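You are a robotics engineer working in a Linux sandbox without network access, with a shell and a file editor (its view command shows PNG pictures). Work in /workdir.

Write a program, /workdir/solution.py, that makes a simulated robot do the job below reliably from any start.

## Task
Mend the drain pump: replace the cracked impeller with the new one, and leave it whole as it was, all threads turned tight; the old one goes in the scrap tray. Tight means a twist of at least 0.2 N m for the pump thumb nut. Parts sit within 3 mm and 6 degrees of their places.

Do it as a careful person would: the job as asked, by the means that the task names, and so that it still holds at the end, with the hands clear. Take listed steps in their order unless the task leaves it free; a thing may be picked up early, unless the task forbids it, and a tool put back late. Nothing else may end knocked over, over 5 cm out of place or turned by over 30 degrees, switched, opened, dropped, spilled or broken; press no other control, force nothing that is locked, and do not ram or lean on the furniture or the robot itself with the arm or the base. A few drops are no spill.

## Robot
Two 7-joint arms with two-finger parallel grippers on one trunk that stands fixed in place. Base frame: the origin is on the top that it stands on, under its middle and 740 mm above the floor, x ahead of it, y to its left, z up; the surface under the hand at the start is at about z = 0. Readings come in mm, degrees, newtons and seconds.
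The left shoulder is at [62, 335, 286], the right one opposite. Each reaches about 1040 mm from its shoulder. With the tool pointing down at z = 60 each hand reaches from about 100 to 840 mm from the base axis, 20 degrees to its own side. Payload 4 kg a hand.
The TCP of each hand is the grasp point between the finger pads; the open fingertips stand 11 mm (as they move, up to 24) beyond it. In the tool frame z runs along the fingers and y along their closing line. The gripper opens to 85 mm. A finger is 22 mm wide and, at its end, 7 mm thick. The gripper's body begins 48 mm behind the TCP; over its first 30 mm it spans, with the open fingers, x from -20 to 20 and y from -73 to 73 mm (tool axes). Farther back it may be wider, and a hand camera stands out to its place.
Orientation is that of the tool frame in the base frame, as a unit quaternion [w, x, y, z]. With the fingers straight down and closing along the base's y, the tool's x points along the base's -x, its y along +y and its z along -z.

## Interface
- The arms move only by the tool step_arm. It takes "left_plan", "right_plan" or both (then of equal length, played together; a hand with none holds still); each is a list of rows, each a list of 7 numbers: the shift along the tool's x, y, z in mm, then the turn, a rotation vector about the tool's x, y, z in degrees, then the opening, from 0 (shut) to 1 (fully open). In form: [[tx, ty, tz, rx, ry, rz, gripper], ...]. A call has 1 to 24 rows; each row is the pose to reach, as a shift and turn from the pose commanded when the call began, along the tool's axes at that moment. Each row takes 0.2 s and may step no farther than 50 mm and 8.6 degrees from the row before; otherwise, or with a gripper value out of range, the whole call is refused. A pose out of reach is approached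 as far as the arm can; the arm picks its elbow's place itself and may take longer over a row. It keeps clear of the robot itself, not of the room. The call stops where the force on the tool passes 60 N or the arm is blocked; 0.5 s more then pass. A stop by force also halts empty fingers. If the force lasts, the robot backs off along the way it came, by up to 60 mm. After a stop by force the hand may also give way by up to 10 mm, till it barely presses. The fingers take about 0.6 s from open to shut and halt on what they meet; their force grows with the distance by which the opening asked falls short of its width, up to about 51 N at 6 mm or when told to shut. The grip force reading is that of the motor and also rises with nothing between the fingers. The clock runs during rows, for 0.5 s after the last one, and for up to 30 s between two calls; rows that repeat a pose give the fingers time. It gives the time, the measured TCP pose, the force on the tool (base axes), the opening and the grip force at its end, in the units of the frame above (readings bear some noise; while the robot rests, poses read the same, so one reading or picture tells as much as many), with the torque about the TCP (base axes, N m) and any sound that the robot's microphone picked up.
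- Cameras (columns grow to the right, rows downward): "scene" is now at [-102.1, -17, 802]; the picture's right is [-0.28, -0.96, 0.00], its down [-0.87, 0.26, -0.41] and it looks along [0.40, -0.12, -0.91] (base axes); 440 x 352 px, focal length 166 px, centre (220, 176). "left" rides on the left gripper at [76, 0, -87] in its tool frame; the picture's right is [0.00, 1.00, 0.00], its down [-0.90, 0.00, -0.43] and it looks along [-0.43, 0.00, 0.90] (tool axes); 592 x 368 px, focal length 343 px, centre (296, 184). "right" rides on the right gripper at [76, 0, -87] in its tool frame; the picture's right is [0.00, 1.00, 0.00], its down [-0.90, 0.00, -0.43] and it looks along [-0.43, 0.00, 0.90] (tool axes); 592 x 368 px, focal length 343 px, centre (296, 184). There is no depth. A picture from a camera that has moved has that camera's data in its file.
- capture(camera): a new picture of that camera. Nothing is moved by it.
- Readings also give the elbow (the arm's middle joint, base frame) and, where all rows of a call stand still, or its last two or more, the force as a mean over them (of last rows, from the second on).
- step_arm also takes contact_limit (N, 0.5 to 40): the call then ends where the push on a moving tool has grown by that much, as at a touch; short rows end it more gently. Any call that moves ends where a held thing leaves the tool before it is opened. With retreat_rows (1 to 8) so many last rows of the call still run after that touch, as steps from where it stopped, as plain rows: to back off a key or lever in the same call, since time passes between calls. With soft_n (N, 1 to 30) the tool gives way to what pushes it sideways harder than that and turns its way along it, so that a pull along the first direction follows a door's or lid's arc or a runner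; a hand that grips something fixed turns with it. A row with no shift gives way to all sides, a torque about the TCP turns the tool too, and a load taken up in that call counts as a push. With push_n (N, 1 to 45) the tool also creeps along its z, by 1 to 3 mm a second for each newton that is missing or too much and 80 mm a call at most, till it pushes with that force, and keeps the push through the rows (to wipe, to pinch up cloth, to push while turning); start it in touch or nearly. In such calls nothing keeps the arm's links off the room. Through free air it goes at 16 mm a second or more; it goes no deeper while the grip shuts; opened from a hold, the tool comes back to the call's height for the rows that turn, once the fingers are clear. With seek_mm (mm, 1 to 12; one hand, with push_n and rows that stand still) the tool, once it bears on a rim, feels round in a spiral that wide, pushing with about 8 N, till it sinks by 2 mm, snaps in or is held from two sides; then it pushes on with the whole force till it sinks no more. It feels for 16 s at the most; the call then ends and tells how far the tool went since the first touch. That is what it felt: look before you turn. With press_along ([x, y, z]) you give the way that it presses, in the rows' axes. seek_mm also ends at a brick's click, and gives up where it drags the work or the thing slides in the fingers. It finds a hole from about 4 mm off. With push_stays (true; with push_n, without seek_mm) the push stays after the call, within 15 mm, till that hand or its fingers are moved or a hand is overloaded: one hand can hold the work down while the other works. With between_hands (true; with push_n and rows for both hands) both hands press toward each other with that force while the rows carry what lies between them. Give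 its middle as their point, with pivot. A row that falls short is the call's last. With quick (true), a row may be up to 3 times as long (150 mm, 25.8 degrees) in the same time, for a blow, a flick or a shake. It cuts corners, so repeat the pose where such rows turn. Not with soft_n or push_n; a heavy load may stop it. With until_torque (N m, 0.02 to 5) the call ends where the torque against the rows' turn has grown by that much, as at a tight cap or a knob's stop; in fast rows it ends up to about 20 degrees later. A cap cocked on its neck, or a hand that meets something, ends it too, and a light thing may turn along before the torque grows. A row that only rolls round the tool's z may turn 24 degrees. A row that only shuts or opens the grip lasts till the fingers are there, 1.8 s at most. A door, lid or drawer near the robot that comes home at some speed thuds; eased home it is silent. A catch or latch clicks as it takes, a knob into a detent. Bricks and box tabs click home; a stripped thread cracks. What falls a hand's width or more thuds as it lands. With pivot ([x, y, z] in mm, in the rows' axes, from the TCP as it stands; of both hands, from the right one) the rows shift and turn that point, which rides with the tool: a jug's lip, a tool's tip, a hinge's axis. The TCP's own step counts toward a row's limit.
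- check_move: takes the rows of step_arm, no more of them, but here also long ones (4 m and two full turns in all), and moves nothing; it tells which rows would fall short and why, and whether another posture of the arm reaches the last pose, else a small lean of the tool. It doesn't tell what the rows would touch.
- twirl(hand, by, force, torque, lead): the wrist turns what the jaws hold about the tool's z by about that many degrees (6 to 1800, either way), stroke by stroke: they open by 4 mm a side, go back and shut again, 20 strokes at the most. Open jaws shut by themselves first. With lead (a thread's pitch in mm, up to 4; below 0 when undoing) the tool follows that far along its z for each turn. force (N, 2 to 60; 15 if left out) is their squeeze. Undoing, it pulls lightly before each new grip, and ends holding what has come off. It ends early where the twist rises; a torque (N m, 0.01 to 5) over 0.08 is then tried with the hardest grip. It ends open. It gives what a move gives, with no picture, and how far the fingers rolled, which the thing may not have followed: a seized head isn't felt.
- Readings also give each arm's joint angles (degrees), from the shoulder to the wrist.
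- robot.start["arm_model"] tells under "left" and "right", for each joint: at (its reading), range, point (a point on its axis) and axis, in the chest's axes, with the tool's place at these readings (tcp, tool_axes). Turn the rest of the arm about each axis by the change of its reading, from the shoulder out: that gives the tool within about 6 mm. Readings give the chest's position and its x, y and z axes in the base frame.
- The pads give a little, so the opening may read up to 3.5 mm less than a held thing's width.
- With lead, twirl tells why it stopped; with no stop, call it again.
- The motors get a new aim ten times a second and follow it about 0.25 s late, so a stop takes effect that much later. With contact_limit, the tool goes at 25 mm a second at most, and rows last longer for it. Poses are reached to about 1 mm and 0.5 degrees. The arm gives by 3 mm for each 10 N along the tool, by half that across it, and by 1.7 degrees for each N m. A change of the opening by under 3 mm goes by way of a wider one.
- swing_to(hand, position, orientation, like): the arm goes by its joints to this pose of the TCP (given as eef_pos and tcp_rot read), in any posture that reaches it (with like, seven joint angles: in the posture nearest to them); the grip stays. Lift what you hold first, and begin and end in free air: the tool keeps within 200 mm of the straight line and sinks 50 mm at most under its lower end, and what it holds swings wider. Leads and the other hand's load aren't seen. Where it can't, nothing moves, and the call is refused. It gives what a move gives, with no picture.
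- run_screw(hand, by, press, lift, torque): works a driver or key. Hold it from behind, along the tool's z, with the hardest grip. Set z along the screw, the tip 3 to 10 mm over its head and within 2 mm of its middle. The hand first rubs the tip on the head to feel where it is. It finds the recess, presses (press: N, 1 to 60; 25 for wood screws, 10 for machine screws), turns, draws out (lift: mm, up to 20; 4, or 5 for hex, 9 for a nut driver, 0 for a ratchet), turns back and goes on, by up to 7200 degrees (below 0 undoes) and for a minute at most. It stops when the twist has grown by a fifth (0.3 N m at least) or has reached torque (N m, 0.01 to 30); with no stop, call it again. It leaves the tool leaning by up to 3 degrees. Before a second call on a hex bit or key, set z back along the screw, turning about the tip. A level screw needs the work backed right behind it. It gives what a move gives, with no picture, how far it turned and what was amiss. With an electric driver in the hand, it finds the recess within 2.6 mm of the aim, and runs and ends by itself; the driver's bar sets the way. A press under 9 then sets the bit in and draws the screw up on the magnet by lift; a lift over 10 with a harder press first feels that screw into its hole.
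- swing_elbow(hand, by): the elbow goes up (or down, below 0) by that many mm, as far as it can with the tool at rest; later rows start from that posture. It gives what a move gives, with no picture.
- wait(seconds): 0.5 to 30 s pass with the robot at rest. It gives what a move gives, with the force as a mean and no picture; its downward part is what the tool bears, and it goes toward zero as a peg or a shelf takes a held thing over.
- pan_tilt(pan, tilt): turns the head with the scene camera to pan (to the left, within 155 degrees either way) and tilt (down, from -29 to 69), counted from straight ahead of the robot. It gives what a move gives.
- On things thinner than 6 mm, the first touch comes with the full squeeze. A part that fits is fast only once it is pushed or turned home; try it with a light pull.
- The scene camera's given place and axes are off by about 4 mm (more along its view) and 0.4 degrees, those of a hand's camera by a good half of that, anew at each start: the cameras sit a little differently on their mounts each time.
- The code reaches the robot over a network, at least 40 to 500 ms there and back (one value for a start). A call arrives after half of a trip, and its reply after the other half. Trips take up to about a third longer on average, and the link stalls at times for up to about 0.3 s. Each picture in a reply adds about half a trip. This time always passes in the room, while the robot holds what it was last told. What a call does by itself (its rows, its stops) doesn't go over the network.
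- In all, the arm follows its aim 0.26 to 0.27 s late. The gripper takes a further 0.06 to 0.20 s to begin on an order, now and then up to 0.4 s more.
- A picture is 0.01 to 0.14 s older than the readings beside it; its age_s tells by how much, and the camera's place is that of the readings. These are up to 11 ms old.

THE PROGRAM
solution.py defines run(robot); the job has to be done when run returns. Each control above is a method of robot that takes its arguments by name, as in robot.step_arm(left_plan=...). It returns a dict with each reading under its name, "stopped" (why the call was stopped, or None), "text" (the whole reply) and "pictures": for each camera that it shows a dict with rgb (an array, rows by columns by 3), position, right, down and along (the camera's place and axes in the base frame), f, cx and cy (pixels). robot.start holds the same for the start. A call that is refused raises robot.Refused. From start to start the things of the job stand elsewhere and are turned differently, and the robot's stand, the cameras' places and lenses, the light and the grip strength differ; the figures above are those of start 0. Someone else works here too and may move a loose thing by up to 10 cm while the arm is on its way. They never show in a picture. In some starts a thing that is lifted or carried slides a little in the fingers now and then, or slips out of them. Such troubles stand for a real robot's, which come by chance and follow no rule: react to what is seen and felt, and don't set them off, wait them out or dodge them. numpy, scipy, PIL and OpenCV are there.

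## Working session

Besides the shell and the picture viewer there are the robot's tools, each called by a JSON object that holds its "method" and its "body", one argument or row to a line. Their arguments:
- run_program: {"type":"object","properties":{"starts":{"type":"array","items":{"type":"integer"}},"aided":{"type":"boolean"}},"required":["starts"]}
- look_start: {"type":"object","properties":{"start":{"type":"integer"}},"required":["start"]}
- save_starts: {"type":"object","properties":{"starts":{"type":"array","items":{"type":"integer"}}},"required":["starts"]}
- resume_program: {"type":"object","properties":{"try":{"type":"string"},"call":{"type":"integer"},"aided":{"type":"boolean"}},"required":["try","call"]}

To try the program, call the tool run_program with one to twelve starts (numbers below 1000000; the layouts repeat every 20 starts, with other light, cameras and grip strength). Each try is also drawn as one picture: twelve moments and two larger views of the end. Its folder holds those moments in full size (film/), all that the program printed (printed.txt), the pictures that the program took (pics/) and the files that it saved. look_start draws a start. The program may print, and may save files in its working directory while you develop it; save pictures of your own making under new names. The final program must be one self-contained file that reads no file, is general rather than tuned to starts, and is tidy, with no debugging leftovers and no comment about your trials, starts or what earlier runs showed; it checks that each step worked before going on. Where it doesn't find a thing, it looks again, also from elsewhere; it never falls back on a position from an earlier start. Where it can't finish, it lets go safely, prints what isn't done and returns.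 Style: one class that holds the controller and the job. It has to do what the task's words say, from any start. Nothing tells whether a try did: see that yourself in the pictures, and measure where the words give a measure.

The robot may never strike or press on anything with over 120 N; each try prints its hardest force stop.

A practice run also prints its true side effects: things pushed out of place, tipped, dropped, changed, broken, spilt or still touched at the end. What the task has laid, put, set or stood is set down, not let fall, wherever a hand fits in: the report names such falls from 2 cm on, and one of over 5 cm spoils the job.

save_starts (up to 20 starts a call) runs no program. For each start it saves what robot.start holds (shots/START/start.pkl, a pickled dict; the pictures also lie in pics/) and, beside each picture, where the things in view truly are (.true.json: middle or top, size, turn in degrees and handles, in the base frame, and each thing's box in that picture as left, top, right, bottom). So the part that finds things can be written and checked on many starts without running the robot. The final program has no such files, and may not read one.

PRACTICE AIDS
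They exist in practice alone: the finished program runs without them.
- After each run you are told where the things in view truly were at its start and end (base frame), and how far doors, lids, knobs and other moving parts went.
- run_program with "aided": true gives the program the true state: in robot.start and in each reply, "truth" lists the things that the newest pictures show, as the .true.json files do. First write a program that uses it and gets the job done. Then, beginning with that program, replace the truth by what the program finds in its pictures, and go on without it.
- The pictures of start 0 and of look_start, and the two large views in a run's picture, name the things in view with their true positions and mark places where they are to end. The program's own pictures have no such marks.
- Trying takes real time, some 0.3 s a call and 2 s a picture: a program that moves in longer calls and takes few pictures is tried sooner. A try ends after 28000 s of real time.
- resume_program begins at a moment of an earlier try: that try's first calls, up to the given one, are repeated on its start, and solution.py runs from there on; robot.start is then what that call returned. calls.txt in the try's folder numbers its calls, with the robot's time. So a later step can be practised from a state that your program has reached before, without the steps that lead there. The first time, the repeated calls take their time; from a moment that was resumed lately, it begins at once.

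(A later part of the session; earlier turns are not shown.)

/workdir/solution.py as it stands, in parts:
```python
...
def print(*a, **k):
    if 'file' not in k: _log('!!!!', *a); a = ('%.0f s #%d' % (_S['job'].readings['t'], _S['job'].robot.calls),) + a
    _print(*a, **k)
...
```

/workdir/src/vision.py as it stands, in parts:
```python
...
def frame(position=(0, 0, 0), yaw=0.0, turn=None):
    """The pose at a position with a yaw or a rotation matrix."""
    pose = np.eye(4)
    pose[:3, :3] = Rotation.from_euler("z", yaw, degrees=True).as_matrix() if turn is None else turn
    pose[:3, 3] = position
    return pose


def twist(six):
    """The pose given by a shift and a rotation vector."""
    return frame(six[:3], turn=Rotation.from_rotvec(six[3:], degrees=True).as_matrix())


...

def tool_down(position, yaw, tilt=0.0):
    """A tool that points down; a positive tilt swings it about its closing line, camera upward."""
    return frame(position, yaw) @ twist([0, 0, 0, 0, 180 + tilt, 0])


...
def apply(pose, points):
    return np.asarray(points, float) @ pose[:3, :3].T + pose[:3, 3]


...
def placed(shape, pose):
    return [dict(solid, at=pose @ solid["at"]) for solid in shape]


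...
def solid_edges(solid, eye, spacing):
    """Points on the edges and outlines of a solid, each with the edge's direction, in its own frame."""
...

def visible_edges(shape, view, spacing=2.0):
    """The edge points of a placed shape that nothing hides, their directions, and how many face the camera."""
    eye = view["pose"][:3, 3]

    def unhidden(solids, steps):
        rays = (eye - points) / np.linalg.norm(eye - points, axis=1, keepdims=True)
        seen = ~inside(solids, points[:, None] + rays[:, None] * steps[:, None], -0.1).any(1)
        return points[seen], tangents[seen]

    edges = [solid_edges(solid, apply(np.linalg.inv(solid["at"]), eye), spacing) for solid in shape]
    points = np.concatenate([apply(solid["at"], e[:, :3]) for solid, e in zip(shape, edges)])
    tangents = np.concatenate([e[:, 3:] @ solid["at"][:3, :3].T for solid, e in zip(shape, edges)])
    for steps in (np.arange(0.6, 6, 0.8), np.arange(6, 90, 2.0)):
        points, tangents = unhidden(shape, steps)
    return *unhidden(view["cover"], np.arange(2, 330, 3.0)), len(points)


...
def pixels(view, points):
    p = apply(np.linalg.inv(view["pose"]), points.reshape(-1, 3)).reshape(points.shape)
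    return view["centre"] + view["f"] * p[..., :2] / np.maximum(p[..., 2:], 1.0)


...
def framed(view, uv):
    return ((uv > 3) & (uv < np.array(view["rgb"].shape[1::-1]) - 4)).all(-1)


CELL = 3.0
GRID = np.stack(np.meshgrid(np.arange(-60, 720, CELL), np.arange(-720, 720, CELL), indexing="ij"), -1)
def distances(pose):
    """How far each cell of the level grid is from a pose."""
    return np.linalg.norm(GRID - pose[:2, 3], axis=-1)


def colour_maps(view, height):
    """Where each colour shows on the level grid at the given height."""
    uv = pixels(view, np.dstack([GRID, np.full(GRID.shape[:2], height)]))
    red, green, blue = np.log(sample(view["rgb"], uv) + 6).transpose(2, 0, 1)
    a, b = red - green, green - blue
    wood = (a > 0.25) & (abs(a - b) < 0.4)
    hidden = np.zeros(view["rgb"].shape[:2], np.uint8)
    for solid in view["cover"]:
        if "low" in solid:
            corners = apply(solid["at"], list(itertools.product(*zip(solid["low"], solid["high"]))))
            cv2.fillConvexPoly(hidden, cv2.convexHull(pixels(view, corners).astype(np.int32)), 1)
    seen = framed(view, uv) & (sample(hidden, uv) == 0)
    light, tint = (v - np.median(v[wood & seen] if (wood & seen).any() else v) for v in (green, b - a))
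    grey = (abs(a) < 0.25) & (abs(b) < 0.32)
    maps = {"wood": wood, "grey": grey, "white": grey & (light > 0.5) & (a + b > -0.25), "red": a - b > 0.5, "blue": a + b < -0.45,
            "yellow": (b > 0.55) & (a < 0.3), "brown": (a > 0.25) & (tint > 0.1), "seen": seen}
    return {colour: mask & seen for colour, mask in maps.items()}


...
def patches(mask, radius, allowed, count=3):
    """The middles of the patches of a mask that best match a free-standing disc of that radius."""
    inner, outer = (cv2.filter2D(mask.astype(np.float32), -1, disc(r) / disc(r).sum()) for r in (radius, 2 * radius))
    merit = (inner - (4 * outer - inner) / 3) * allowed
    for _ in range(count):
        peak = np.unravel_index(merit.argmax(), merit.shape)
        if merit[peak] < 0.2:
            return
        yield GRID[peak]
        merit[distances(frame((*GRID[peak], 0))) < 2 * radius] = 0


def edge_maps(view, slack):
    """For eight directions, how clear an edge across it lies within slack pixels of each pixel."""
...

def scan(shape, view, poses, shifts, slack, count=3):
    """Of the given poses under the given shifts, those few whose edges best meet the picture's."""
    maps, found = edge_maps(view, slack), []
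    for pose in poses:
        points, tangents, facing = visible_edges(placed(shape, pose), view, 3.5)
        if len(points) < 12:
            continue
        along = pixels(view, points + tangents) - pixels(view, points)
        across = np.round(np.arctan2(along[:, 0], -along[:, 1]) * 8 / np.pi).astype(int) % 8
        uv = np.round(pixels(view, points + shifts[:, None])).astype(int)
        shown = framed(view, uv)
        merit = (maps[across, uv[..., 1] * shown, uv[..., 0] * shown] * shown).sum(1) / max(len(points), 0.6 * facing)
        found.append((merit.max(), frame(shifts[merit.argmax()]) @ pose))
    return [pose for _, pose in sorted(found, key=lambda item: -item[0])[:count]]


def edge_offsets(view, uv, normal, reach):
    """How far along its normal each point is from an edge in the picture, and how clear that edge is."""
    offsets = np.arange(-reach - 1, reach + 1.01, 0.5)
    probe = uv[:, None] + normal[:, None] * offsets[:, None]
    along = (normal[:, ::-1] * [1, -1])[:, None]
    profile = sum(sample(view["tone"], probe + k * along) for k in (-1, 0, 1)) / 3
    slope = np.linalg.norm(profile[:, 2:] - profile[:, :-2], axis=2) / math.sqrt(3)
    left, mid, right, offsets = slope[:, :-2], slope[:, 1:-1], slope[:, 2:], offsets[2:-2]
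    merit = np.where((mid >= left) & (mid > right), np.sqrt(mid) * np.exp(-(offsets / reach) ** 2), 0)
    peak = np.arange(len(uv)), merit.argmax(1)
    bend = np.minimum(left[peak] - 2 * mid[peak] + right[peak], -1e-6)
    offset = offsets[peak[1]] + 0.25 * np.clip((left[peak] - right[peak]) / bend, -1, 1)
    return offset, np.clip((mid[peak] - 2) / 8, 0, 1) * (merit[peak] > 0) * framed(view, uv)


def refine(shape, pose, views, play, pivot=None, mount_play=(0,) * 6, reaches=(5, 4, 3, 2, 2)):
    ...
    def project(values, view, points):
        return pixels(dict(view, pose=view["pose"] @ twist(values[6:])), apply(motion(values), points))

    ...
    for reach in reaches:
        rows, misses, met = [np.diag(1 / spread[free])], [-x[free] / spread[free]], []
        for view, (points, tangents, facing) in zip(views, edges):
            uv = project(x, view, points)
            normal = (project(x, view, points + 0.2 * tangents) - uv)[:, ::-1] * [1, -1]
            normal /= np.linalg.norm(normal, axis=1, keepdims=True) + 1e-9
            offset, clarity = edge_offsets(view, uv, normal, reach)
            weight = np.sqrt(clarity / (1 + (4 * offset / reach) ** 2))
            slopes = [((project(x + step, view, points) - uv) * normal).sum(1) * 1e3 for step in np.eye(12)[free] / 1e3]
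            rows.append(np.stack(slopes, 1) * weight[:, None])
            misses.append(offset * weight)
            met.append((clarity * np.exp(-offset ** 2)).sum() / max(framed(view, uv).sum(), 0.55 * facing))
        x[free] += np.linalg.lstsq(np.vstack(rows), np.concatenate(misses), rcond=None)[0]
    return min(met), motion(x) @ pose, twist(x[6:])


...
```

View /tmp/a.jpg

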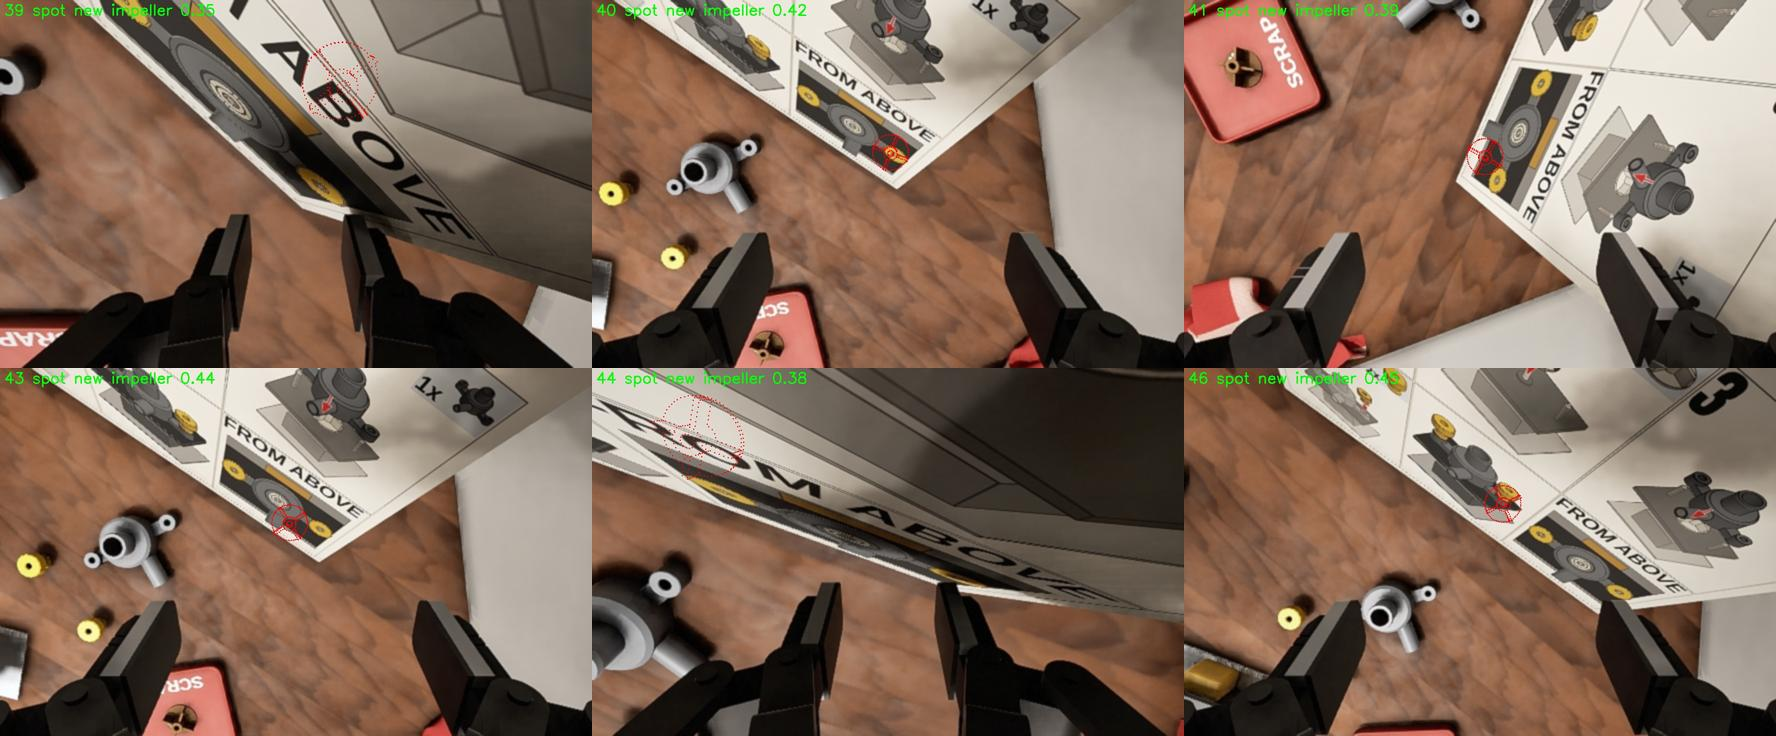

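View /tmp/b.jpg

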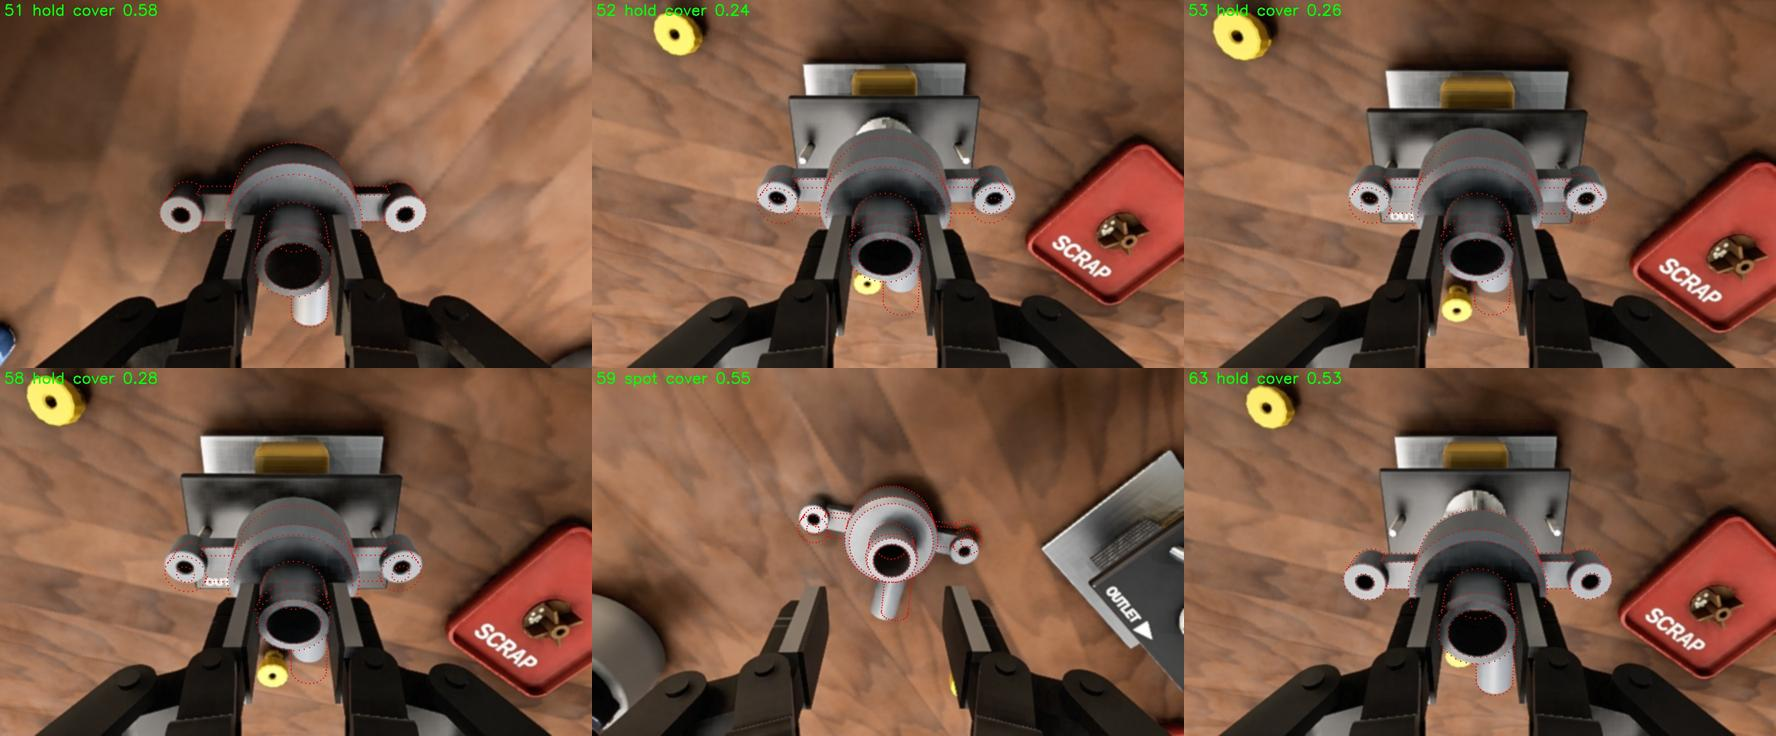

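View /tmp/c.png

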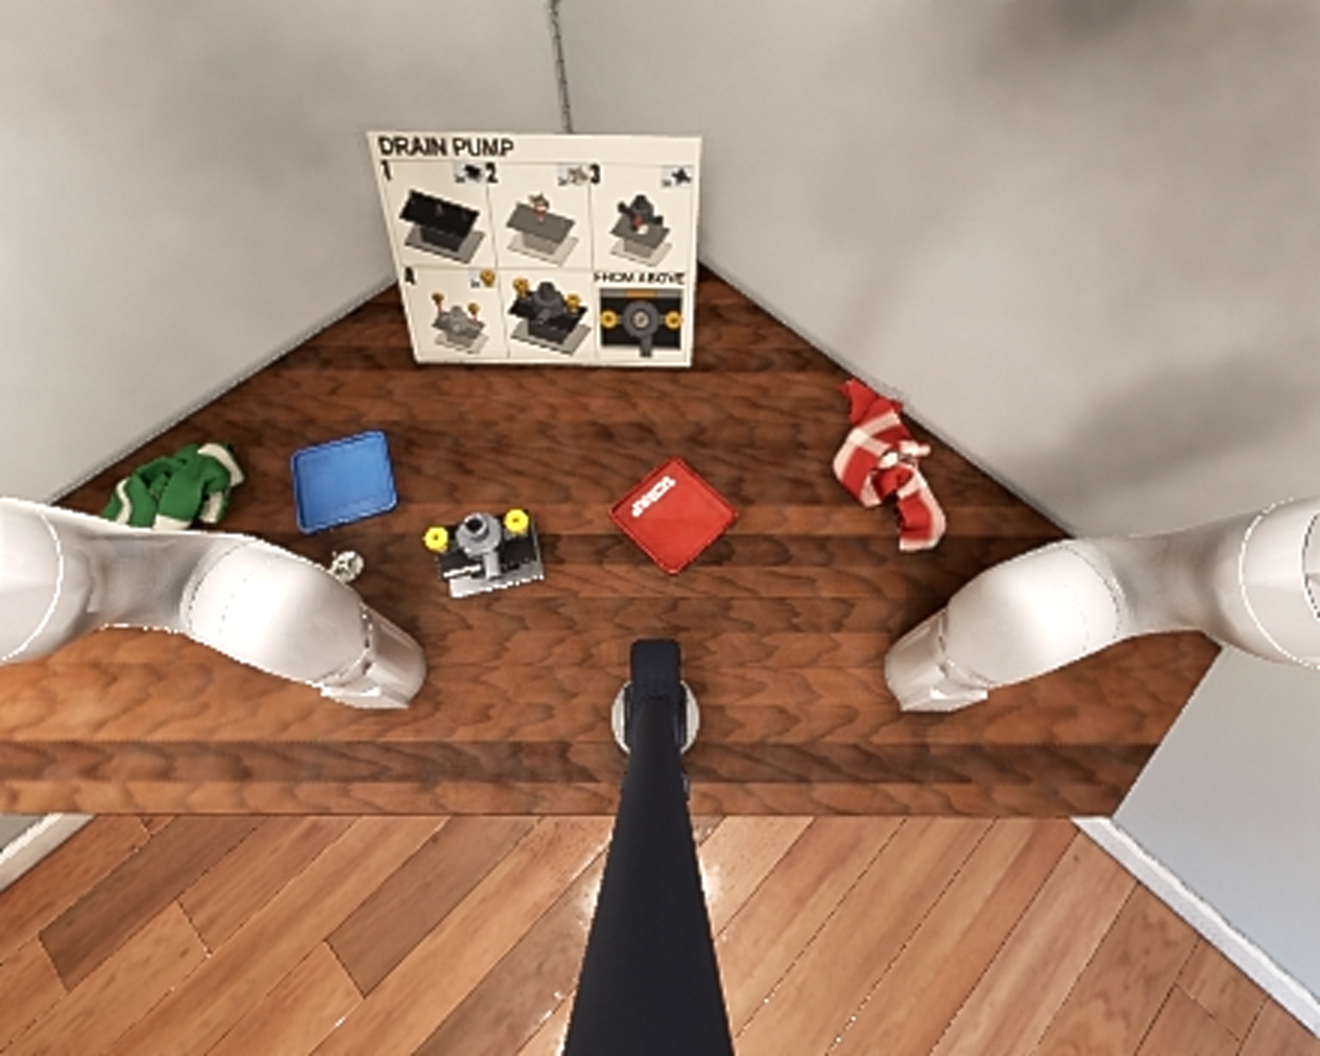

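```bash
cd /workdir; for r in 018_start2 018_start3 019_start3 019_start4 019_start11 019_start12; do echo == $r; grep " hold " runs/$r/log.txt | sed -E 's/^ *([0-9.]+) +pic ([0-9]+) hold (.) (.*) met ([0-9.]+) of.*\] \[(.*)\] \(.* ([-0-9.]+) y.*TRUE.* z([-0-9.]+) yaw.*tilt ([0-9]+).*/\1 \3 \4 m\5 [\6] z\7 T\8 tilt\9/' | awk '{printf "%s | ", $0; if (NR%2==0) print ""}' | cut -c1-200; echo; done; sed -n 120,127p runs/019_start12/calls.txt | cut -c1-400
```

```text
== 018_start2
212.0 0 first nut m0.65 [-1.34  0.24 33.8 ] z85.2 T86.0 tilt1 | 224.5 2 first nut m0.72 [-1.34 -0.09 33.88] z8.2 T10.0 tilt0 | 
395.2 0 second nut m0.73 [-1.36  0.45 34.6 ] z84.8 T86.0 tilt0 | 407.9 2 second nut m0.72 [-1.36  0.51 31.02] z11.7 T12.0 tilt0 | 
429.1 0 cover m0.65 [-0.13  0.24 54.4 ] z58.0 T58.0 tilt0 | 441.8 2 cover m0.66 [-0.13  0.72 54.53] z8.3 T9.0 tilt0 | 
489.6 0 cracked impeller m0.42 [-0.5   0.41 31.  ] z60.0 T60.0 tilt1 | 495.0 2 cracked impeller m0.53 [-0.5   0.06 32.06] z130.4 T131.0 tilt1 | 
501.0 2 cracked impeller m0.51 [-0.5  -0.22 31.66] z22.5 T24.0 tilt1 | 533.6 0 new impeller m0.62 [-1.35  0.54 28.93] z-0.6 T0.0 tilt0 | 
540.3 2 new impeller m0.76 [-1.35  0.66 29.43] z129.1 T130.0 tilt0 | 543.6 2 new impeller m0.71 [-1.35  0.33 28.65] z83.6 T84.0 tilt0 | 
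577.9 0 cover m0.65 [ 0.51  0.41 54.2 ] z-0.0 T0.0 tilt0 | 584.6 2 cover m0.63 [ 0.51 -0.06 53.49] z131.5 T131.0 tilt0 | 
587.5 2 cover m0.64 [ 0.51  0.27 53.52] z91.7 T91.0 tilt0 | 616.6 0 first nut m0.59 [ 0.55  0.   32.4 ] z0.0 T0.0 tilt0 | 
622.7 2 first nut m0.55 [ 0.55  0.13 32.49] z129.0 T129.0 tilt0 | 625.6 2 first nut m0.48 [ 0.55  0.13 31.66] z92.0 T92.0 tilt0 | 
835.3 0 second nut m0.66 [-0.86 -0.05 32.9 ] z0.0 T0.0 tilt0 | 840.6 2 second nut m0.60 [-0.86 -0.39 33.67] z129.5 T130.0 tilt0 | 
843.6 2 second nut m0.64 [-0.86 -0.01 33.91] z90.9 T91.0 tilt0 | 850.6 2 second nut m0.65 [-0.86 -0.02 33.52] z92.8 T93.0 tilt1 | 

== 018_start3
218.9 0 first nut m0.46 [-0.4   0.23 33.8 ] z85.7 T86.0 tilt0 | 231.4 2 first nut m0.53 [-0.4   0.16 34.26] z7.8 T9.0 tilt0 | 
407.3 0 second nut m0.51 [-0.61  0.11 34.4 ] z85.7 T87.0 tilt0 | 423.3 2 second nut m0.56 [-0.61  0.25 33.03] z9.7 T12.0 tilt0 | 
446.6 0 cover m0.50 [-0.34 -0.03 54.6 ] z58.0 T58.0 tilt0 | 458.0 2 cover m0.53 [-0.34  0.05 54.3 ] z8.6 T8.0 tilt0 | 
479.8 0 cracked impeller m0.30 [ 0.27 -0.22 29.  ] z60.0 T60.0 tilt1 | 485.1 2 cracked impeller m0.29 [ 0.27  0.06 28.8 ] z130.2 T130.0 tilt1 | 
491.0 2 cracked impeller m0.34 [ 0.27  0.16 28.68] z23.5 T23.0 tilt1 | 531.4 0 new impeller m0.41 [-0.49 -0.11 29.75] z3.7 T4.0 tilt2 | 
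537.4 2 new impeller m0.57 [-0.49 -0.3  29.11] z131.7 T131.0 tilt2 | 540.9 2 new impeller m0.57 [-0.5   0.03 28.98] z83.2 T83.0 tilt2 | 

== 019_start3
218.8 0 first nut m0.41 [ 0.24  0.1  32.5 ] z86.2 T86.0 tilt0 | 231.4 2 first nut m0.51 [ 0.24  0.14 31.64] z10.0 T9.0 tilt0 | 
415.6 0 second nut m0.50 [-0.33 -0.14 34.1 ] z85.6 T87.0 tilt1 | 427.6 2 second nut m0.62 [-0.33 -0.03 33.56] z8.0 T9.0 tilt1 | 
450.9 0 cover m0.50 [ 0.01 -0.26 53.9 ] z58.0 T58.0 tilt0 | 462.6 2 cover m0.30 [ 0.01 -0.51 53.1 ] z8.7 T6.0 tilt2 | 
482.1 2 cracked impeller m0.27 [ 0.   -0.14 30.12] z59.5 T60.0 tilt1 | 487.4 2 cracked impeller m0.27 [-0.   -0.27 29.76] z130.1 T130.0 tilt1 | 
494.3 2 cracked impeller m0.30 [-0.   -0.2  29.94] z22.7 T23.0 tilt1 | 522.5 2 new impeller m0.45 [-0.   -0.28 29.57] z3.9 T4.0 tilt0 | 
528.5 2 new impeller m0.57 [-0.   -0.25 28.37] z131.5 T131.0 tilt0 | 531.8 2 new impeller m0.57 [-0.   -0.07 29.32] z82.1 T82.0 tilt0 | 
561.4 0 cover m0.47 [-0.93 -0.43 54.5 ] z-0.0 T0.0 tilt0 | 567.2 2 cover m0.19 [-0.93 -0.43 54.5 ] z130.4 T112.0 tilt11 | 
570.3 2 cover m0.19 [-0.93 -0.43 54.5 ] z93.0 T75.0 tilt11 | 579.2 2 cover m0.44 [-0.94 -0.5  50.97] z95.8 T96.0 tilt0 | 
608.1 0 first nut m0.54 [ 0.7  -0.12 32.41] z-0.0 T0.0 tilt0 | 613.2 2 first nut m0.44 [ 0.7  -0.53 32.09] z130.4 T130.0 tilt1 | 
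616.2 2 first nut m0.45 [ 0.7  -0.62 32.08] z92.9 T93.0 tilt0 | 809.0 0 second nut m0.37 [ 0.57  0.58 33.5 ] z0.0 T0.0 tilt0 | 
814.5 2 second nut m0.55 [ 0.57  0.62 33.35] z132.2 T132.0 tilt0 | 817.7 2 second nut m0.40 [ 0.57  0.41 33.18] z90.5 T91.0 tilt0 | 
824.7 2 second nut m0.39 [ 0.57  0.34 32.96] z91.6 T91.0 tilt1 | 

== 019_start4
205.7 0 first nut m0.36 [-1.11  1.02 33.2 ] z85.4 T85.0 tilt1 | 217.5 2 first nut m0.52 [-1.11  0.2  31.59] z8.6 T9.0 tilt1 | 
392.5 0 second nut m0.64 [ 0.43 -0.29 33.2 ] z86.8 T87.0 tilt0 | 404.4 2 second nut m0.70 [ 0.43 -0.28 32.82] z8.3 T8.0 tilt1 | 
424.7 0 cover m0.65 [-0.63 -0.14 54.8 ] z58.0 T58.0 tilt0 | 438.1 2 cover m0.58 [-0.63 -0.13 55.83] z7.7 T8.0 tilt0 | 
461.5 2 cracked impeller m0.51 [ 0.    0.07 29.55] z60.7 T60.0 tilt0 | 467.0 2 cracked impeller m0.41 [-0.    0.25 29.53] z130.1 T129.0 tilt0 | 
472.8 2 cracked impeller m0.43 [-0.    0.24 33.7 ] z21.5 T20.0 tilt0 | 511.9 2 new impeller m0.52 [ 2.15 -0.03 29.6 ] z1.4 T0.0 tilt1 | 
518.0 2 new impeller m0.56 [ 2.15 -0.23 29.6 ] z128.9 T128.0 tilt1 | 521.0 2 new impeller m0.60 [ 2.15 -0.21 29.64] z80.1 T79.0 tilt1 | 
547.4 0 cover m0.60 [ 0.19 -0.01 53.7 ] z-0.0 T0.0 tilt0 | 554.9 2 cover m0.70 [ 0.19 -0.06 53.07] z129.7 T129.0 tilt0 | 
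557.6 2 cover m0.68 [ 0.19 -0.1  53.76] z91.3 T91.0 tilt0 | 563.6 2 cover m0.69 [ 0.19 -0.31 53.29] z91.7 T91.0 tilt0 | 
591.0 0 first nut m0.32 [-1.16  1.09 31.49] z0.0 T0.0 tilt0 | 596.0 2 first nut m0.47 [-1.16  0.46 31.59] z132.5 T132.0 tilt0 | 
598.8 2 first nut m0.59 [-1.16 -0.06 31.46] z90.1 T90.0 tilt0 | 786.9 0 second nut m0.64 [-0.97 -0.16 33.4 ] z-0.0 T0.0 tilt0 | 
792.8 2 second nut m0.58 [-0.97 -0.28 33.1 ] z130.9 T131.0 tilt0 | 795.5 2 second nut m0.62 [-0.97 -0.17 33.19] z90.4 T90.0 tilt0 | 

== 019_start11
210.1 0 first nut m0.72 [-0.27 -0.45 33.4 ] z86.2 T86.0 tilt0 | 221.4 2 first nut m0.73 [-0.27 -0.33 33.15] z9.6 T9.0 tilt1 | 
385.6 0 second nut m0.45 [-2.34 -0.11 33.  ] z86.6 T87.0 tilt0 | 398.1 2 second nut m0.75 [-2.34 -0.03 32.71] z8.2 T9.0 tilt0 | 
422.6 0 cover m0.70 [-0.61 -0.41 53.3 ] z58.0 T58.0 tilt0 | 434.6 2 cover m0.67 [-0.61 -0.14 53.55] z8.3 T8.0 tilt0 | 
478.3 2 cracked impeller m0.43 [ 0.    0.05 28.11] z60.8 T60.0 tilt0 | 483.9 2 cracked impeller m0.36 [ 0.   -0.13 28.17] z130.3 T129.0 tilt0 | 
485.7 2 cracked impeller m0.40 [ 0.   -0.27 27.75] z130.0 T129.0 tilt0 | 491.4 2 cracked impeller m0.41 [-0.   -0.31 27.95] z23.9 T23.0 tilt0 | 
517.4 2 new impeller m0.54 [-0.   -0.06 29.5 ] z0.5 T0.0 tilt0 | 522.8 2 new impeller m0.53 [ 0.    0.07 28.81] z132.0 T130.0 tilt1 | 
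525.8 2 new impeller m0.59 [-0.   -0.09 29.26] z81.4 T81.0 tilt0 | 551.3 0 cover m0.58 [-0.75 -0.33 53.7 ] z0.0 T0.0 tilt0 | 
557.4 2 cover m0.24 [-0.75 -0.38 61.76] z122.4 T112.0 tilt11 | 559.9 2 cover m0.26 [-0.75 -0.35 61.55] z91.1 T80.0 tilt11 | 
565.4 2 cover m0.26 [-0.74 -0.33 62.1 ] z91.4 T82.0 tilt10 | 571.0 2 cover m0.27 [-0.75 -0.37 61.44] z93.3 T83.0 tilt10 | 
576.4 2 cover m0.27 [-0.75 -0.34 60.83] z92.7 T82.0 tilt10 | 581.8 2 cover m0.28 [-0.75 -0.26 61.31] z91.7 T82.0 tilt10 | 
585.7 2 cover m0.28 [-0.75 -0.06 60.93] z92.1 T82.0 tilt9 | 611.2 0 cover m0.63 [ 0.01  0.23 53.1 ] z0.0 T0.0 tilt0 | 
616.3 2 cover m0.53 [ 0.01 -0.25 53.  ] z129.6 T129.0 tilt0 | 619.0 2 cover m0.58 [ 0.01 -0.21 52.59] z93.2 T93.0 tilt0 | 
645.5 0 first nut m0.63 [-1.27 -0.15 32.8 ] z-0.0 T0.0 tilt0 | 649.9 2 first nut m0.55 [-1.27 -0.36 33.18] z131.7 T132.0 tilt0 | 
652.6 2 first nut m0.57 [-1.27 -0.19 32.5 ] z92.3 T92.0 tilt0 | 854.3 0 second nut m0.56 [-0.46 -0.33 32.41] z-0.0 T0.0 tilt0 | 
859.0 2 second nut m0.60 [-0.46 -0.31 32.43] z130.5 T130.0 tilt0 | 861.8 2 second nut m0.64 [-0.46 -0.55 32.74] z90.4 T91.0 tilt0 | 

== 019_start12
210.1 0 first nut m0.54 [ 1.16 -0.2  33.3 ] z85.9 T86.0 tilt1 | 222.8 2 first nut m0.66 [ 1.16 -0.14 33.19] z6.8 T7.0 tilt1 | 
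417.8 0 second nut m0.49 [ 0.82 -0.39 33.5 ] z86.4 T86.0 tilt0 | 430.8 2 second nut m0.71 [ 0.82 -0.44 33.17] z9.0 T9.0 tilt1 | 
453.2 0 cover m0.69 [-0.8  -0.49 53.7 ] z58.0 T58.0 tilt0 | 464.8 2 cover m0.65 [-0.8  -0.37 54.33] z9.6 T10.0 tilt0 | 
487.6 2 cracked impeller m0.51 [ 0.   -0.26 30.01] z60.3 T60.0 tilt1 | 492.9 2 cracked impeller m0.42 [ 0.   -0.29 29.43] z130.3 T129.0 tilt1 | 
499.1 2 cracked impeller m0.45 [-0.   -0.31 29.63] z24.1 T23.0 tilt1 | 

120 206.7 s step_arm
121 207.8 s step_arm
122 210.1 s step_arm
123 210.2 s capture
124 211.8 s step_arm
125 212.7 s step_arm
126 216.2 s step_arm
127 221.3 s step_arm
```

```bash
cd /workdir; cat dev/e13.py | head -30; cat dev/t8.py; cat dev/t5.py | head -40; cat > /tmp/probe.py <<'E'
import numpy as np
def run(robot):
    s = robot.start
    print({k: s[k] for k in s if k.startswith(('right', 'left')) })
    rows = [[0, 0, -6.0*(i+1), 0, 0, 0, 0] for i in range(5)]
    print(robot.check_move(right_plan=rows)['text'])
    r = robot.step_arm(right_plan=rows)
    print(r['text'])
    robot.capture(camera='scene')
    rows = [[0, 0, -6.0*(i+1), 0, 0, 0, 0] for i in range(8)]
    print(robot.check_move(right_plan=rows)['text'])
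E
cp /tmp/probe.py solution.py
```

```text
def run(robot):
    s = Dev(robot)
    h = 'left'; s.grip[h] = 0
    s.cap(h, 'a')
    def rel():
        n = [t for t in s.truth['pump thumb nut'] if t['centre'][2] > 50][0]; m = s.truth['drain pump motor'][0]
        print('    nut', n['centre'], 'rel', (n['yaw']-m['yaw']) % 360, 'motor', m['centre'], m['yaw'], m['tilt'])
    rel()
    rep = s.rel(h, [[0,0,0,0,0,0,0]]*4, push_n=20); short(s, h, 'push'); rel()
    rep = s.rel(h, [[0,0,0,0,0,2.5*(i+1),0] for i in range(24)], push_n=20, until_torque=0.3); short(s, h, 'ut'); extra(rep); rel()
    for k in range(12):
        rep = s.rel(h, [[0,0,0,0,0,3,0],[0,0,0,0,0,6,0],[0,0,0,0,0,6,0],[0,0,0,0,0,6,0]], push_n=30); short(s, h, 'tight %d' % k); rel()
        x = [l for l in rep['text'].split('\n') if not l.startswith(('left','right','chest','head','t:'))]
        if x: print(x)
from t5 import *
import pickle
def job_at(run,state,hand,gap):
    j=PumpRepair.__new__(PumpRepair); j.__dict__.update(pickle.load(open(f'/workdir/runs/{run}/state_{state:04d}.pkl','rb'))); j.hand=hand; j.readings={hand+'_finger_gap':gap}; return j
def view_j(j,p):
    m,b=j.mounts[j.hand]; v=make_view(p,bias=b); tool=v['pose']@np.linalg.inv(CAM)
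    return make_view(p,m,placed(fingers(j.gap),tool),b)
if __name__=='__main__':
    import clean,time
    r0=clean.refine
    def rf(*a,**k):
        r=r0(*a,**k); L.append(round(float(r[0]),2)); return r
    clean.refine=rf
    P=load('018_start3')
    for st,ks,name,gap in ((341,(44,45,46,47),'cover',44),(308,(36,37,38,39),'new impeller',36),(18,(8,9,10,11),'pump',32),(308,(35,),'cracked impeller',36)):
        for k in ks:
            j=job_at('018_start3',st,'left',gap); L=[]; t=time.time()
            print(k,name,j.spot(name,view_j(j,P[k])),j.loose[name][:3,3],'%.1f'%yaw_of(j.loose[name]),L,'%.1fs'%(time.time()-t))
    j=job_at('018_start3',341,'left',44); v=view_j(j,P[44]); m=colour_maps(v,0)
    cv2.imwrite('/tmp/m.png',np.vstack([np.hstack([m['seen'],m['wood']]),np.hstack([m['grey'],m['red']|m['blue']])]).astype(np.uint8)*255)
import sys,json,glob,re
sys.path.insert(0,'/workdir/src')
from PIL import Image
from clean import *
np.set_printoptions(precision=2,suppress=True,linewidth=200)
def load(run):
    out=[]
    for f in sorted(glob.glob(f'/workdir/runs/{run}/pics/*.json'),key=lambda f:int(f.split('/')[-1].split('_')[0])):
        if '.true' in f or f.split('/')[-1].startswith('000'): continue
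        p=json.load(open(f)); p['rgb']=np.array(Image.open(f[:-5]+'.png').convert('RGB')); p['name']=f.split('/')[-1]; out.append(p)
    return [None]+out
CAM=frame((76,0,-87),turn=Rotation.from_matrix(np.array([[0,1,0],[-0.9021,0,-0.4317],[-0.4317,0,0.9021]]).T).as_matrix())
def view_of(p,mount=np.eye(4),gap=85):
    v=make_view(p); tool=v['pose']@np.linalg.inv(CAM)
    v=make_view(p,mount,placed(fingers(gap),tool)); v['tool']=tool; return v
if __name__=='__main__':
  full=MOTOR+placed(COVER,frame((0,0,58)))+[s for x in STUDS for s in placed(NUT,frame((x,0,72)))]
  for run,true,mount in (('017_start0',frame((253,8,0),-86),[3.1,.65,-3.83,-.37,-.03,-.16]),('017_start1',frame((371,71,0),-96),[-1.4,2.53,-5.37,-.03,-.29,.37])):
    P=load(run)
    vs=[view_of(P[k],twist(mount),85 if k<8 else 40) for k in range(2,10)]
    for k,v in enumerate(vs):
        met,pose,_=refine(full,true,[v],(5,5,0,0,0,5),reaches=(8,6,5,4,3,2,2))
        m2,p2,_=refine(full,pose,[v],(5,5,5,0,0,5))
        print(k+2,v['tool'][:3,3],'yaw %.0f'%yaw_of(v['tool']),'met %.2f'%met,pose[:3,3]-true[:3,3],'%.1f'%(yaw_of(pose)-yaw_of(true)),'| %.2f'%m2,p2[:3,3]-true[:3,3])
    met,pose,mt=refine(full,true,vs,(9,9,0,0,0,9),mount_play=MOUNT_PLAY,reaches=(6,5,4,3,2,2,2,2,2)); print('all',met,pose[:3,3]-true[:3,3],untwist(twist(mount)@mt))
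    met,pose,mt=refine(full,true,vs,(9,9,9,1,1,9),mount_play=MOUNT_PLAY,reaches=(6,5,4,3,2,2,2,2,2)); print('all free',met,pose[:3,3]-true[:3,3],pose[:3,2]*57.3,untwist(twist(mount)@mt))
```

{"method": "resume_program", "body": {
  "try": "019_start12",
  "call": 123
}}

```text
start 12: the program ran to its end; ended at 212 s after 4 calls; force stops 0; side effects: pmp nut0 is still touched; picture: runs/020_start12/film.png
truly, at the start (base frame, mm): drain pump motor middle [211.0, 216.0, 42.0], turned -76.0 degrees; new impeller middle [196.0, 410.0, 9.0], turned -42.0 degrees; pump cover middle [196.0, 213.0, 82.0], turned -76.0 degrees; pump thumb nut middle [200.0, 263.0, 84.0], turned -76.0 degrees; pump thumb nut middle [223.0, 170.0, 84.0], turned -76.0 degrees; pmp scrap top [272.0, -23.0, 4.0], turned 134.0 degrees; scrap tray middle [272.0, -23.0, 7.0], turned 134.0 degrees; green glass cloth middle [303.0, 647.0, 22.0], its own corners [[358.0, 699.0, 7.0], [318.0, 600.0, 1.0], [367.0, 617.0, 32.0], [238.0, 773.0, 1.0]], 25% lying open; drain pump leaflet middle [623.0, 158.0, 133.0], turned -91.0 degrees; spares tray middle [321.0, 436.0, 7.0], turned -72.0 degrees
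truly, at the end (base frame, mm): drain pump motor middle [209.0, 219.0, 42.0], turned -75.0 degrees; new impeller middle [196.0, 410.0, 9.0], turned -42.0 degrees; pump cover middle [194.0, 215.0, 82.0], turned -75.0 degrees; pump thumb nut middle [195.0, 265.0, 118.0], turned 134.0 degrees; pump thumb nut middle [221.0, 173.0, 84.0], turned -75.0 degrees; pmp scrap top [272.0, -23.0, 4.0], turned 134.0 degrees; spares tray middle [321.0, 436.0, 7.0], turned -72.0 degrees; scrap tray middle [272.0, -23.0, 7.0], turned 134.0 degrees; green glass cloth middle [303.0, 647.0, 22.0], its own corners [[358.0, 699.0, 7.0], [318.0, 600.0, 1.0], [367.0, 617.0, 32.0], [238.0, 773.0, 1.0]], 25% lying open; drain pump leaflet middle [623.0, 158.0, 133.0], turned -91.0 degrees
{'left_eef_pos': [322.4, 219.7, 725.6], 'left_tcp_rot': [0.077, 0.905, -0.188, 0.373], 'left_contact_force': [-0.7, 0.0, -0.7], 'left_ft_torque': [-0.03, 0.01, 0.0], 'left_finger_gap': 85.4, 'left_grasp_force': 0.2, 'left_joint angles': [22.3, -16.2, 0.7, 51.9, -1.1, 99.5, 1.3], 'left_elbow': [-41.8, 380.6, 690.7], 'right_eef_pos': [195.8, 266.3, 119.1], 'right_tcp_rot': [0.001, 0.108, 0.994, -0.002], 'right_contact_force': [-0.3, 0.6, -0.6], 'right_ft_torque': [0.02, 0.0, 0.0], 'right_finger_gap': 26.0, 'right_grasp_force': 41.2, 'right_joint angles': [53.9, 64.9, -64.0, 61.7, 55.5, 81.8, 60.5], 'right_elbow': [289.4, -28.9, 471.4]}
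every row is in reach
t: 212.0
left_eef_pos: [322.4, 219.7, 725.6]
left_tcp_rot: [0.077, 0.905, -0.188, 0.373]
left_contact_force: [0.2, 0.8, 0.4]
left_ft_torque: [-0.02, 0.02, 0.0]
left_finger_gap: 85.4
left_grasp_force: 0.1
left_joint angles: [22.3, -16.2, 0.7, 51.9, -1.1, 99.5, 1.3]
left_elbow: [-41.8, 380.6, 690.7]
right_eef_pos: [196.2, 265.4, 139.0]
right_tcp_rot: [0.001, 0.108, 0.994, -0.002]
right_contact_force: [0.3, 0.4, 0.1]
right_ft_torque: [0.0, -0.02, -0.03]
right_finger_gap: 26.0
right_grasp_force: 41.4
right_joint angles: [54.1, 63.4, -64.4, 60.4, 54.4, 83.6, 61.4]
right_elbow: [286.0, -32.5, 479.7]
right hand out of reach, approached as far as the arm can: row 4 (row 4: the arm would meet the other arm; short by 4.0 mm and 0.0 degrees)
right joints allow a turn about the tool's z of: [290.0, -120.0]
chest position: [0.0, 0.0, 285.8]
chest axes: [[1.0, 0.0, 0.0], [0.0, 1.0, 0.0], [0.0, 0.0, 1.0]]
head pan, tilt: [0.0, 66.0]
every row is in reach
```

```bash
cd /workdir; mkdir -p old; cp src/vision.py old/vision_019.py; cp src/job.py old/job_019.py
python - <<'E'
import re
v=open('/workdir/src/vision.py').read()
def sub(s,a,b):
    assert s.count(a)==1,(s.count(a),a)
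    return s.replace(a,b)
v=sub(v,'''import numpy as np
from scipy''','''import numpy as np
from scipy.ndimage import grey_closing
from scipy''')
v=sub(v,'''    pose = np.eye(4)
    pose[:3, :3] = Rotation.from_euler("z", yaw, degrees=True).as_matrix() if turn is None else turn
''','''    pose, c, s = np.eye(4), math.cos(math.radians(yaw)), math.sin(math.radians(yaw))
    pose[:3, :3] = ((c, -s, 0), (s, c, 0), (0, 0, 1)) if turn is None else turn
''')
v=sub(v,'''def tool_down(position''','''def pitched(angle):
    return twist([0, 0, 0, 0, angle, 0])


def tool_down(position''')
v=sub(v,"frame(position, yaw) @ twist([0, 0, 0, 0, 180 + tilt, 0])","frame(position, yaw) @ pitched(180 + tilt)")
v=sub(v,'''def visible_edges(shape''','''def lowest(shape):
    return min(apply(solid["at"], solid_edges(solid, np.zeros(3), 3)[:, :3])[:, 2].min() for solid in shape)


def visible_edges(shape''')
v=sub(v,'''def colour_maps(view''','''def under(level_map, points):
    """The values of a map on the level grid under the given points."""
    cells = np.clip(np.round((points[:, :2] - GRID[0, 0]) / CELL), 0, np.array(level_map.shape) - 1).astype(int)
    return level_map[tuple(cells.T)]


def cheapest(cost):
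    """The place on the table with the least cost."""
    return frame((*GRID[np.unravel_index(cost.argmin(), cost.shape)], 0))


def depth_in(mask):
    """How far each cell of the level grid is from the nearest cell outside a mask."""
    return cv2.distanceTransform(mask.astype(np.uint8), cv2.DIST_L2, 5) * CELL


def colour_maps(view''')
v=sub(v,'''    maps = {"wood": wood, "grey": grey, "white": grey & (light > 0.5) & (a + b > -0.25), "red": a - b > 0.5, "blue": a + b < -0.45,
            "yellow": (b > 0.55) & (a < 0.3), "brown": (a > 0.25) & (tint > 0.1), "seen": seen}''','''    maps = {"seen": seen, "wood": wood, "grey": grey, "white": grey & (light > 0.5) & (a + b > -0.25),
            "red": a - b > 0.5, "blue": a + b < -0.45, "yellow": (b > 0.55) & (a < 0.3),
            "brown": (a > 0.25) & (tint > 0.1)}''')
v=sub(v,'''    """The middles of the patches of a mask that best match a free-standing disc of that radius."""''','''    """The merits and places of the patches of a mask that best match a free-standing disc of that radius."""''')
v=sub(v,'''        peak = np.unravel_index(merit.argmax(), merit.shape)
        if merit[peak] < 0.2:
            return
        yield GRID[peak]
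        merit[distances(frame((*GRID[peak], 0))) < 2 * radius] = 0
''','''        if merit.max() < 0.2:
            return
        place = cheapest(-merit)
        yield merit.max(), place
        merit[distances(place) < 2 * radius] = 0
''')
a=v.index('def scan('); b=v.index('def edge_offsets(')
v=v[:a]+'''def scan(shape, views, poses, shifts, slack, count=3):
    """Of the given poses under the given shifts, those few whose edges best meet the pictures'."""
    merits = np.zeros((len(poses), len(shifts)))
    for view in views:
        maps = edge_maps(view, slack)
        for merit, pose in zip(merits, poses):
            points, tangents, facing = visible_edges(placed(shape, pose), view, 3.5)
            if len(points) < 12:
                continue
            along = pixels(view, points + tangents) - pixels(view, points)
            across = np.round(np.arctan2(along[:, 0], -along[:, 1]) * 8 / np.pi).astype(int) % 8
            uv = np.round(pixels(view, points + shifts[:, None])).astype(int)
            shown = framed(view, uv)
            met = maps[across, uv[..., 1] * shown, uv[..., 0] * shown] * shown
            merit += met.sum(1) / max(len(points), 0.6 * facing)
    return [frame(shifts[merits[k].argmax()]) @ poses[k] for k in np.argsort(-merits.max(1))[:count]]


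'''+v[b:]
v=sub(v,'''            slopes = [((project(x + step, view, points) - uv) * normal).sum(1) * 1e3 for step in np.eye(12)[free] / 1e3]
            rows.append(np.stack(slopes, 1) * weight[:, None])''','''            moved = np.stack([project(x + 1e-3 * step, view, points) - uv for step in np.eye(12)[free]])
            rows.append((1e3 * (moved * normal).sum(2) * weight).T)''')
open('/workdir/src/vision.py','w').write(v)
E
ls shots | head -30; cat dev/t9.py
```

```text
0
1
10
11
12
13
14
15
16
17
18
19
2
3
4
5
6
7
8
9
from t5 import *
import pickle
def scene(p,truth,tag):
    j=PumpRepair.__new__(PumpRepair); j.loose={}
    view=make_view(p)
    wood = cv2.medianBlur(colour_maps(view, 0)["wood"].astype(np.uint8), 3)
    j.bench = (cv2.morphologyEx(wood, cv2.MORPH_CLOSE, disc(100)) > 0) & (GRID[..., 0] > 70)
    o=[]
    for name,tn in (("pump",'drain pump motor'), ("scrap tray",'scrap tray'), ("new impeller",'new impeller')):
        mask = colour_maps(view, THINGS[name]["level"])[THINGS[name]["colour"]]
        for pose in j.loose.values(): mask &= distances(pose) > 75
        c=j.candidates(name, mask)[:1]
        for pose in c: j.loose[name]=pose
        t=[x for x in truth if x['name']==tn]
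        o.append('%5.0f'%math.dist(c[0][:2,3],t[0]['centre'][:2]) if c and t else '  ---' if t else '  hid')
    print(tag,*o,end=' |')
for s in range(20):
    r=pickle.load(open(f'/workdir/shots/{s}/start.pkl','rb')); truth=[x for c in ('scene','left','right') for x in json.load(open(f'/workdir/shots/{s}/pics/000_{c}.true.json'))['things']]
    scene(r['pictures']['scene'],truth,'%2d'%s)
    for run in sorted(glob.glob(f'/workdir/runs/01[6-9]_start{s}')):
        P=[p for p in load(run.split('/')[-1])[1:3] if 'scene' in p['name']]
        if P: scene(P[0],truth,run[-11:])
    print()
```

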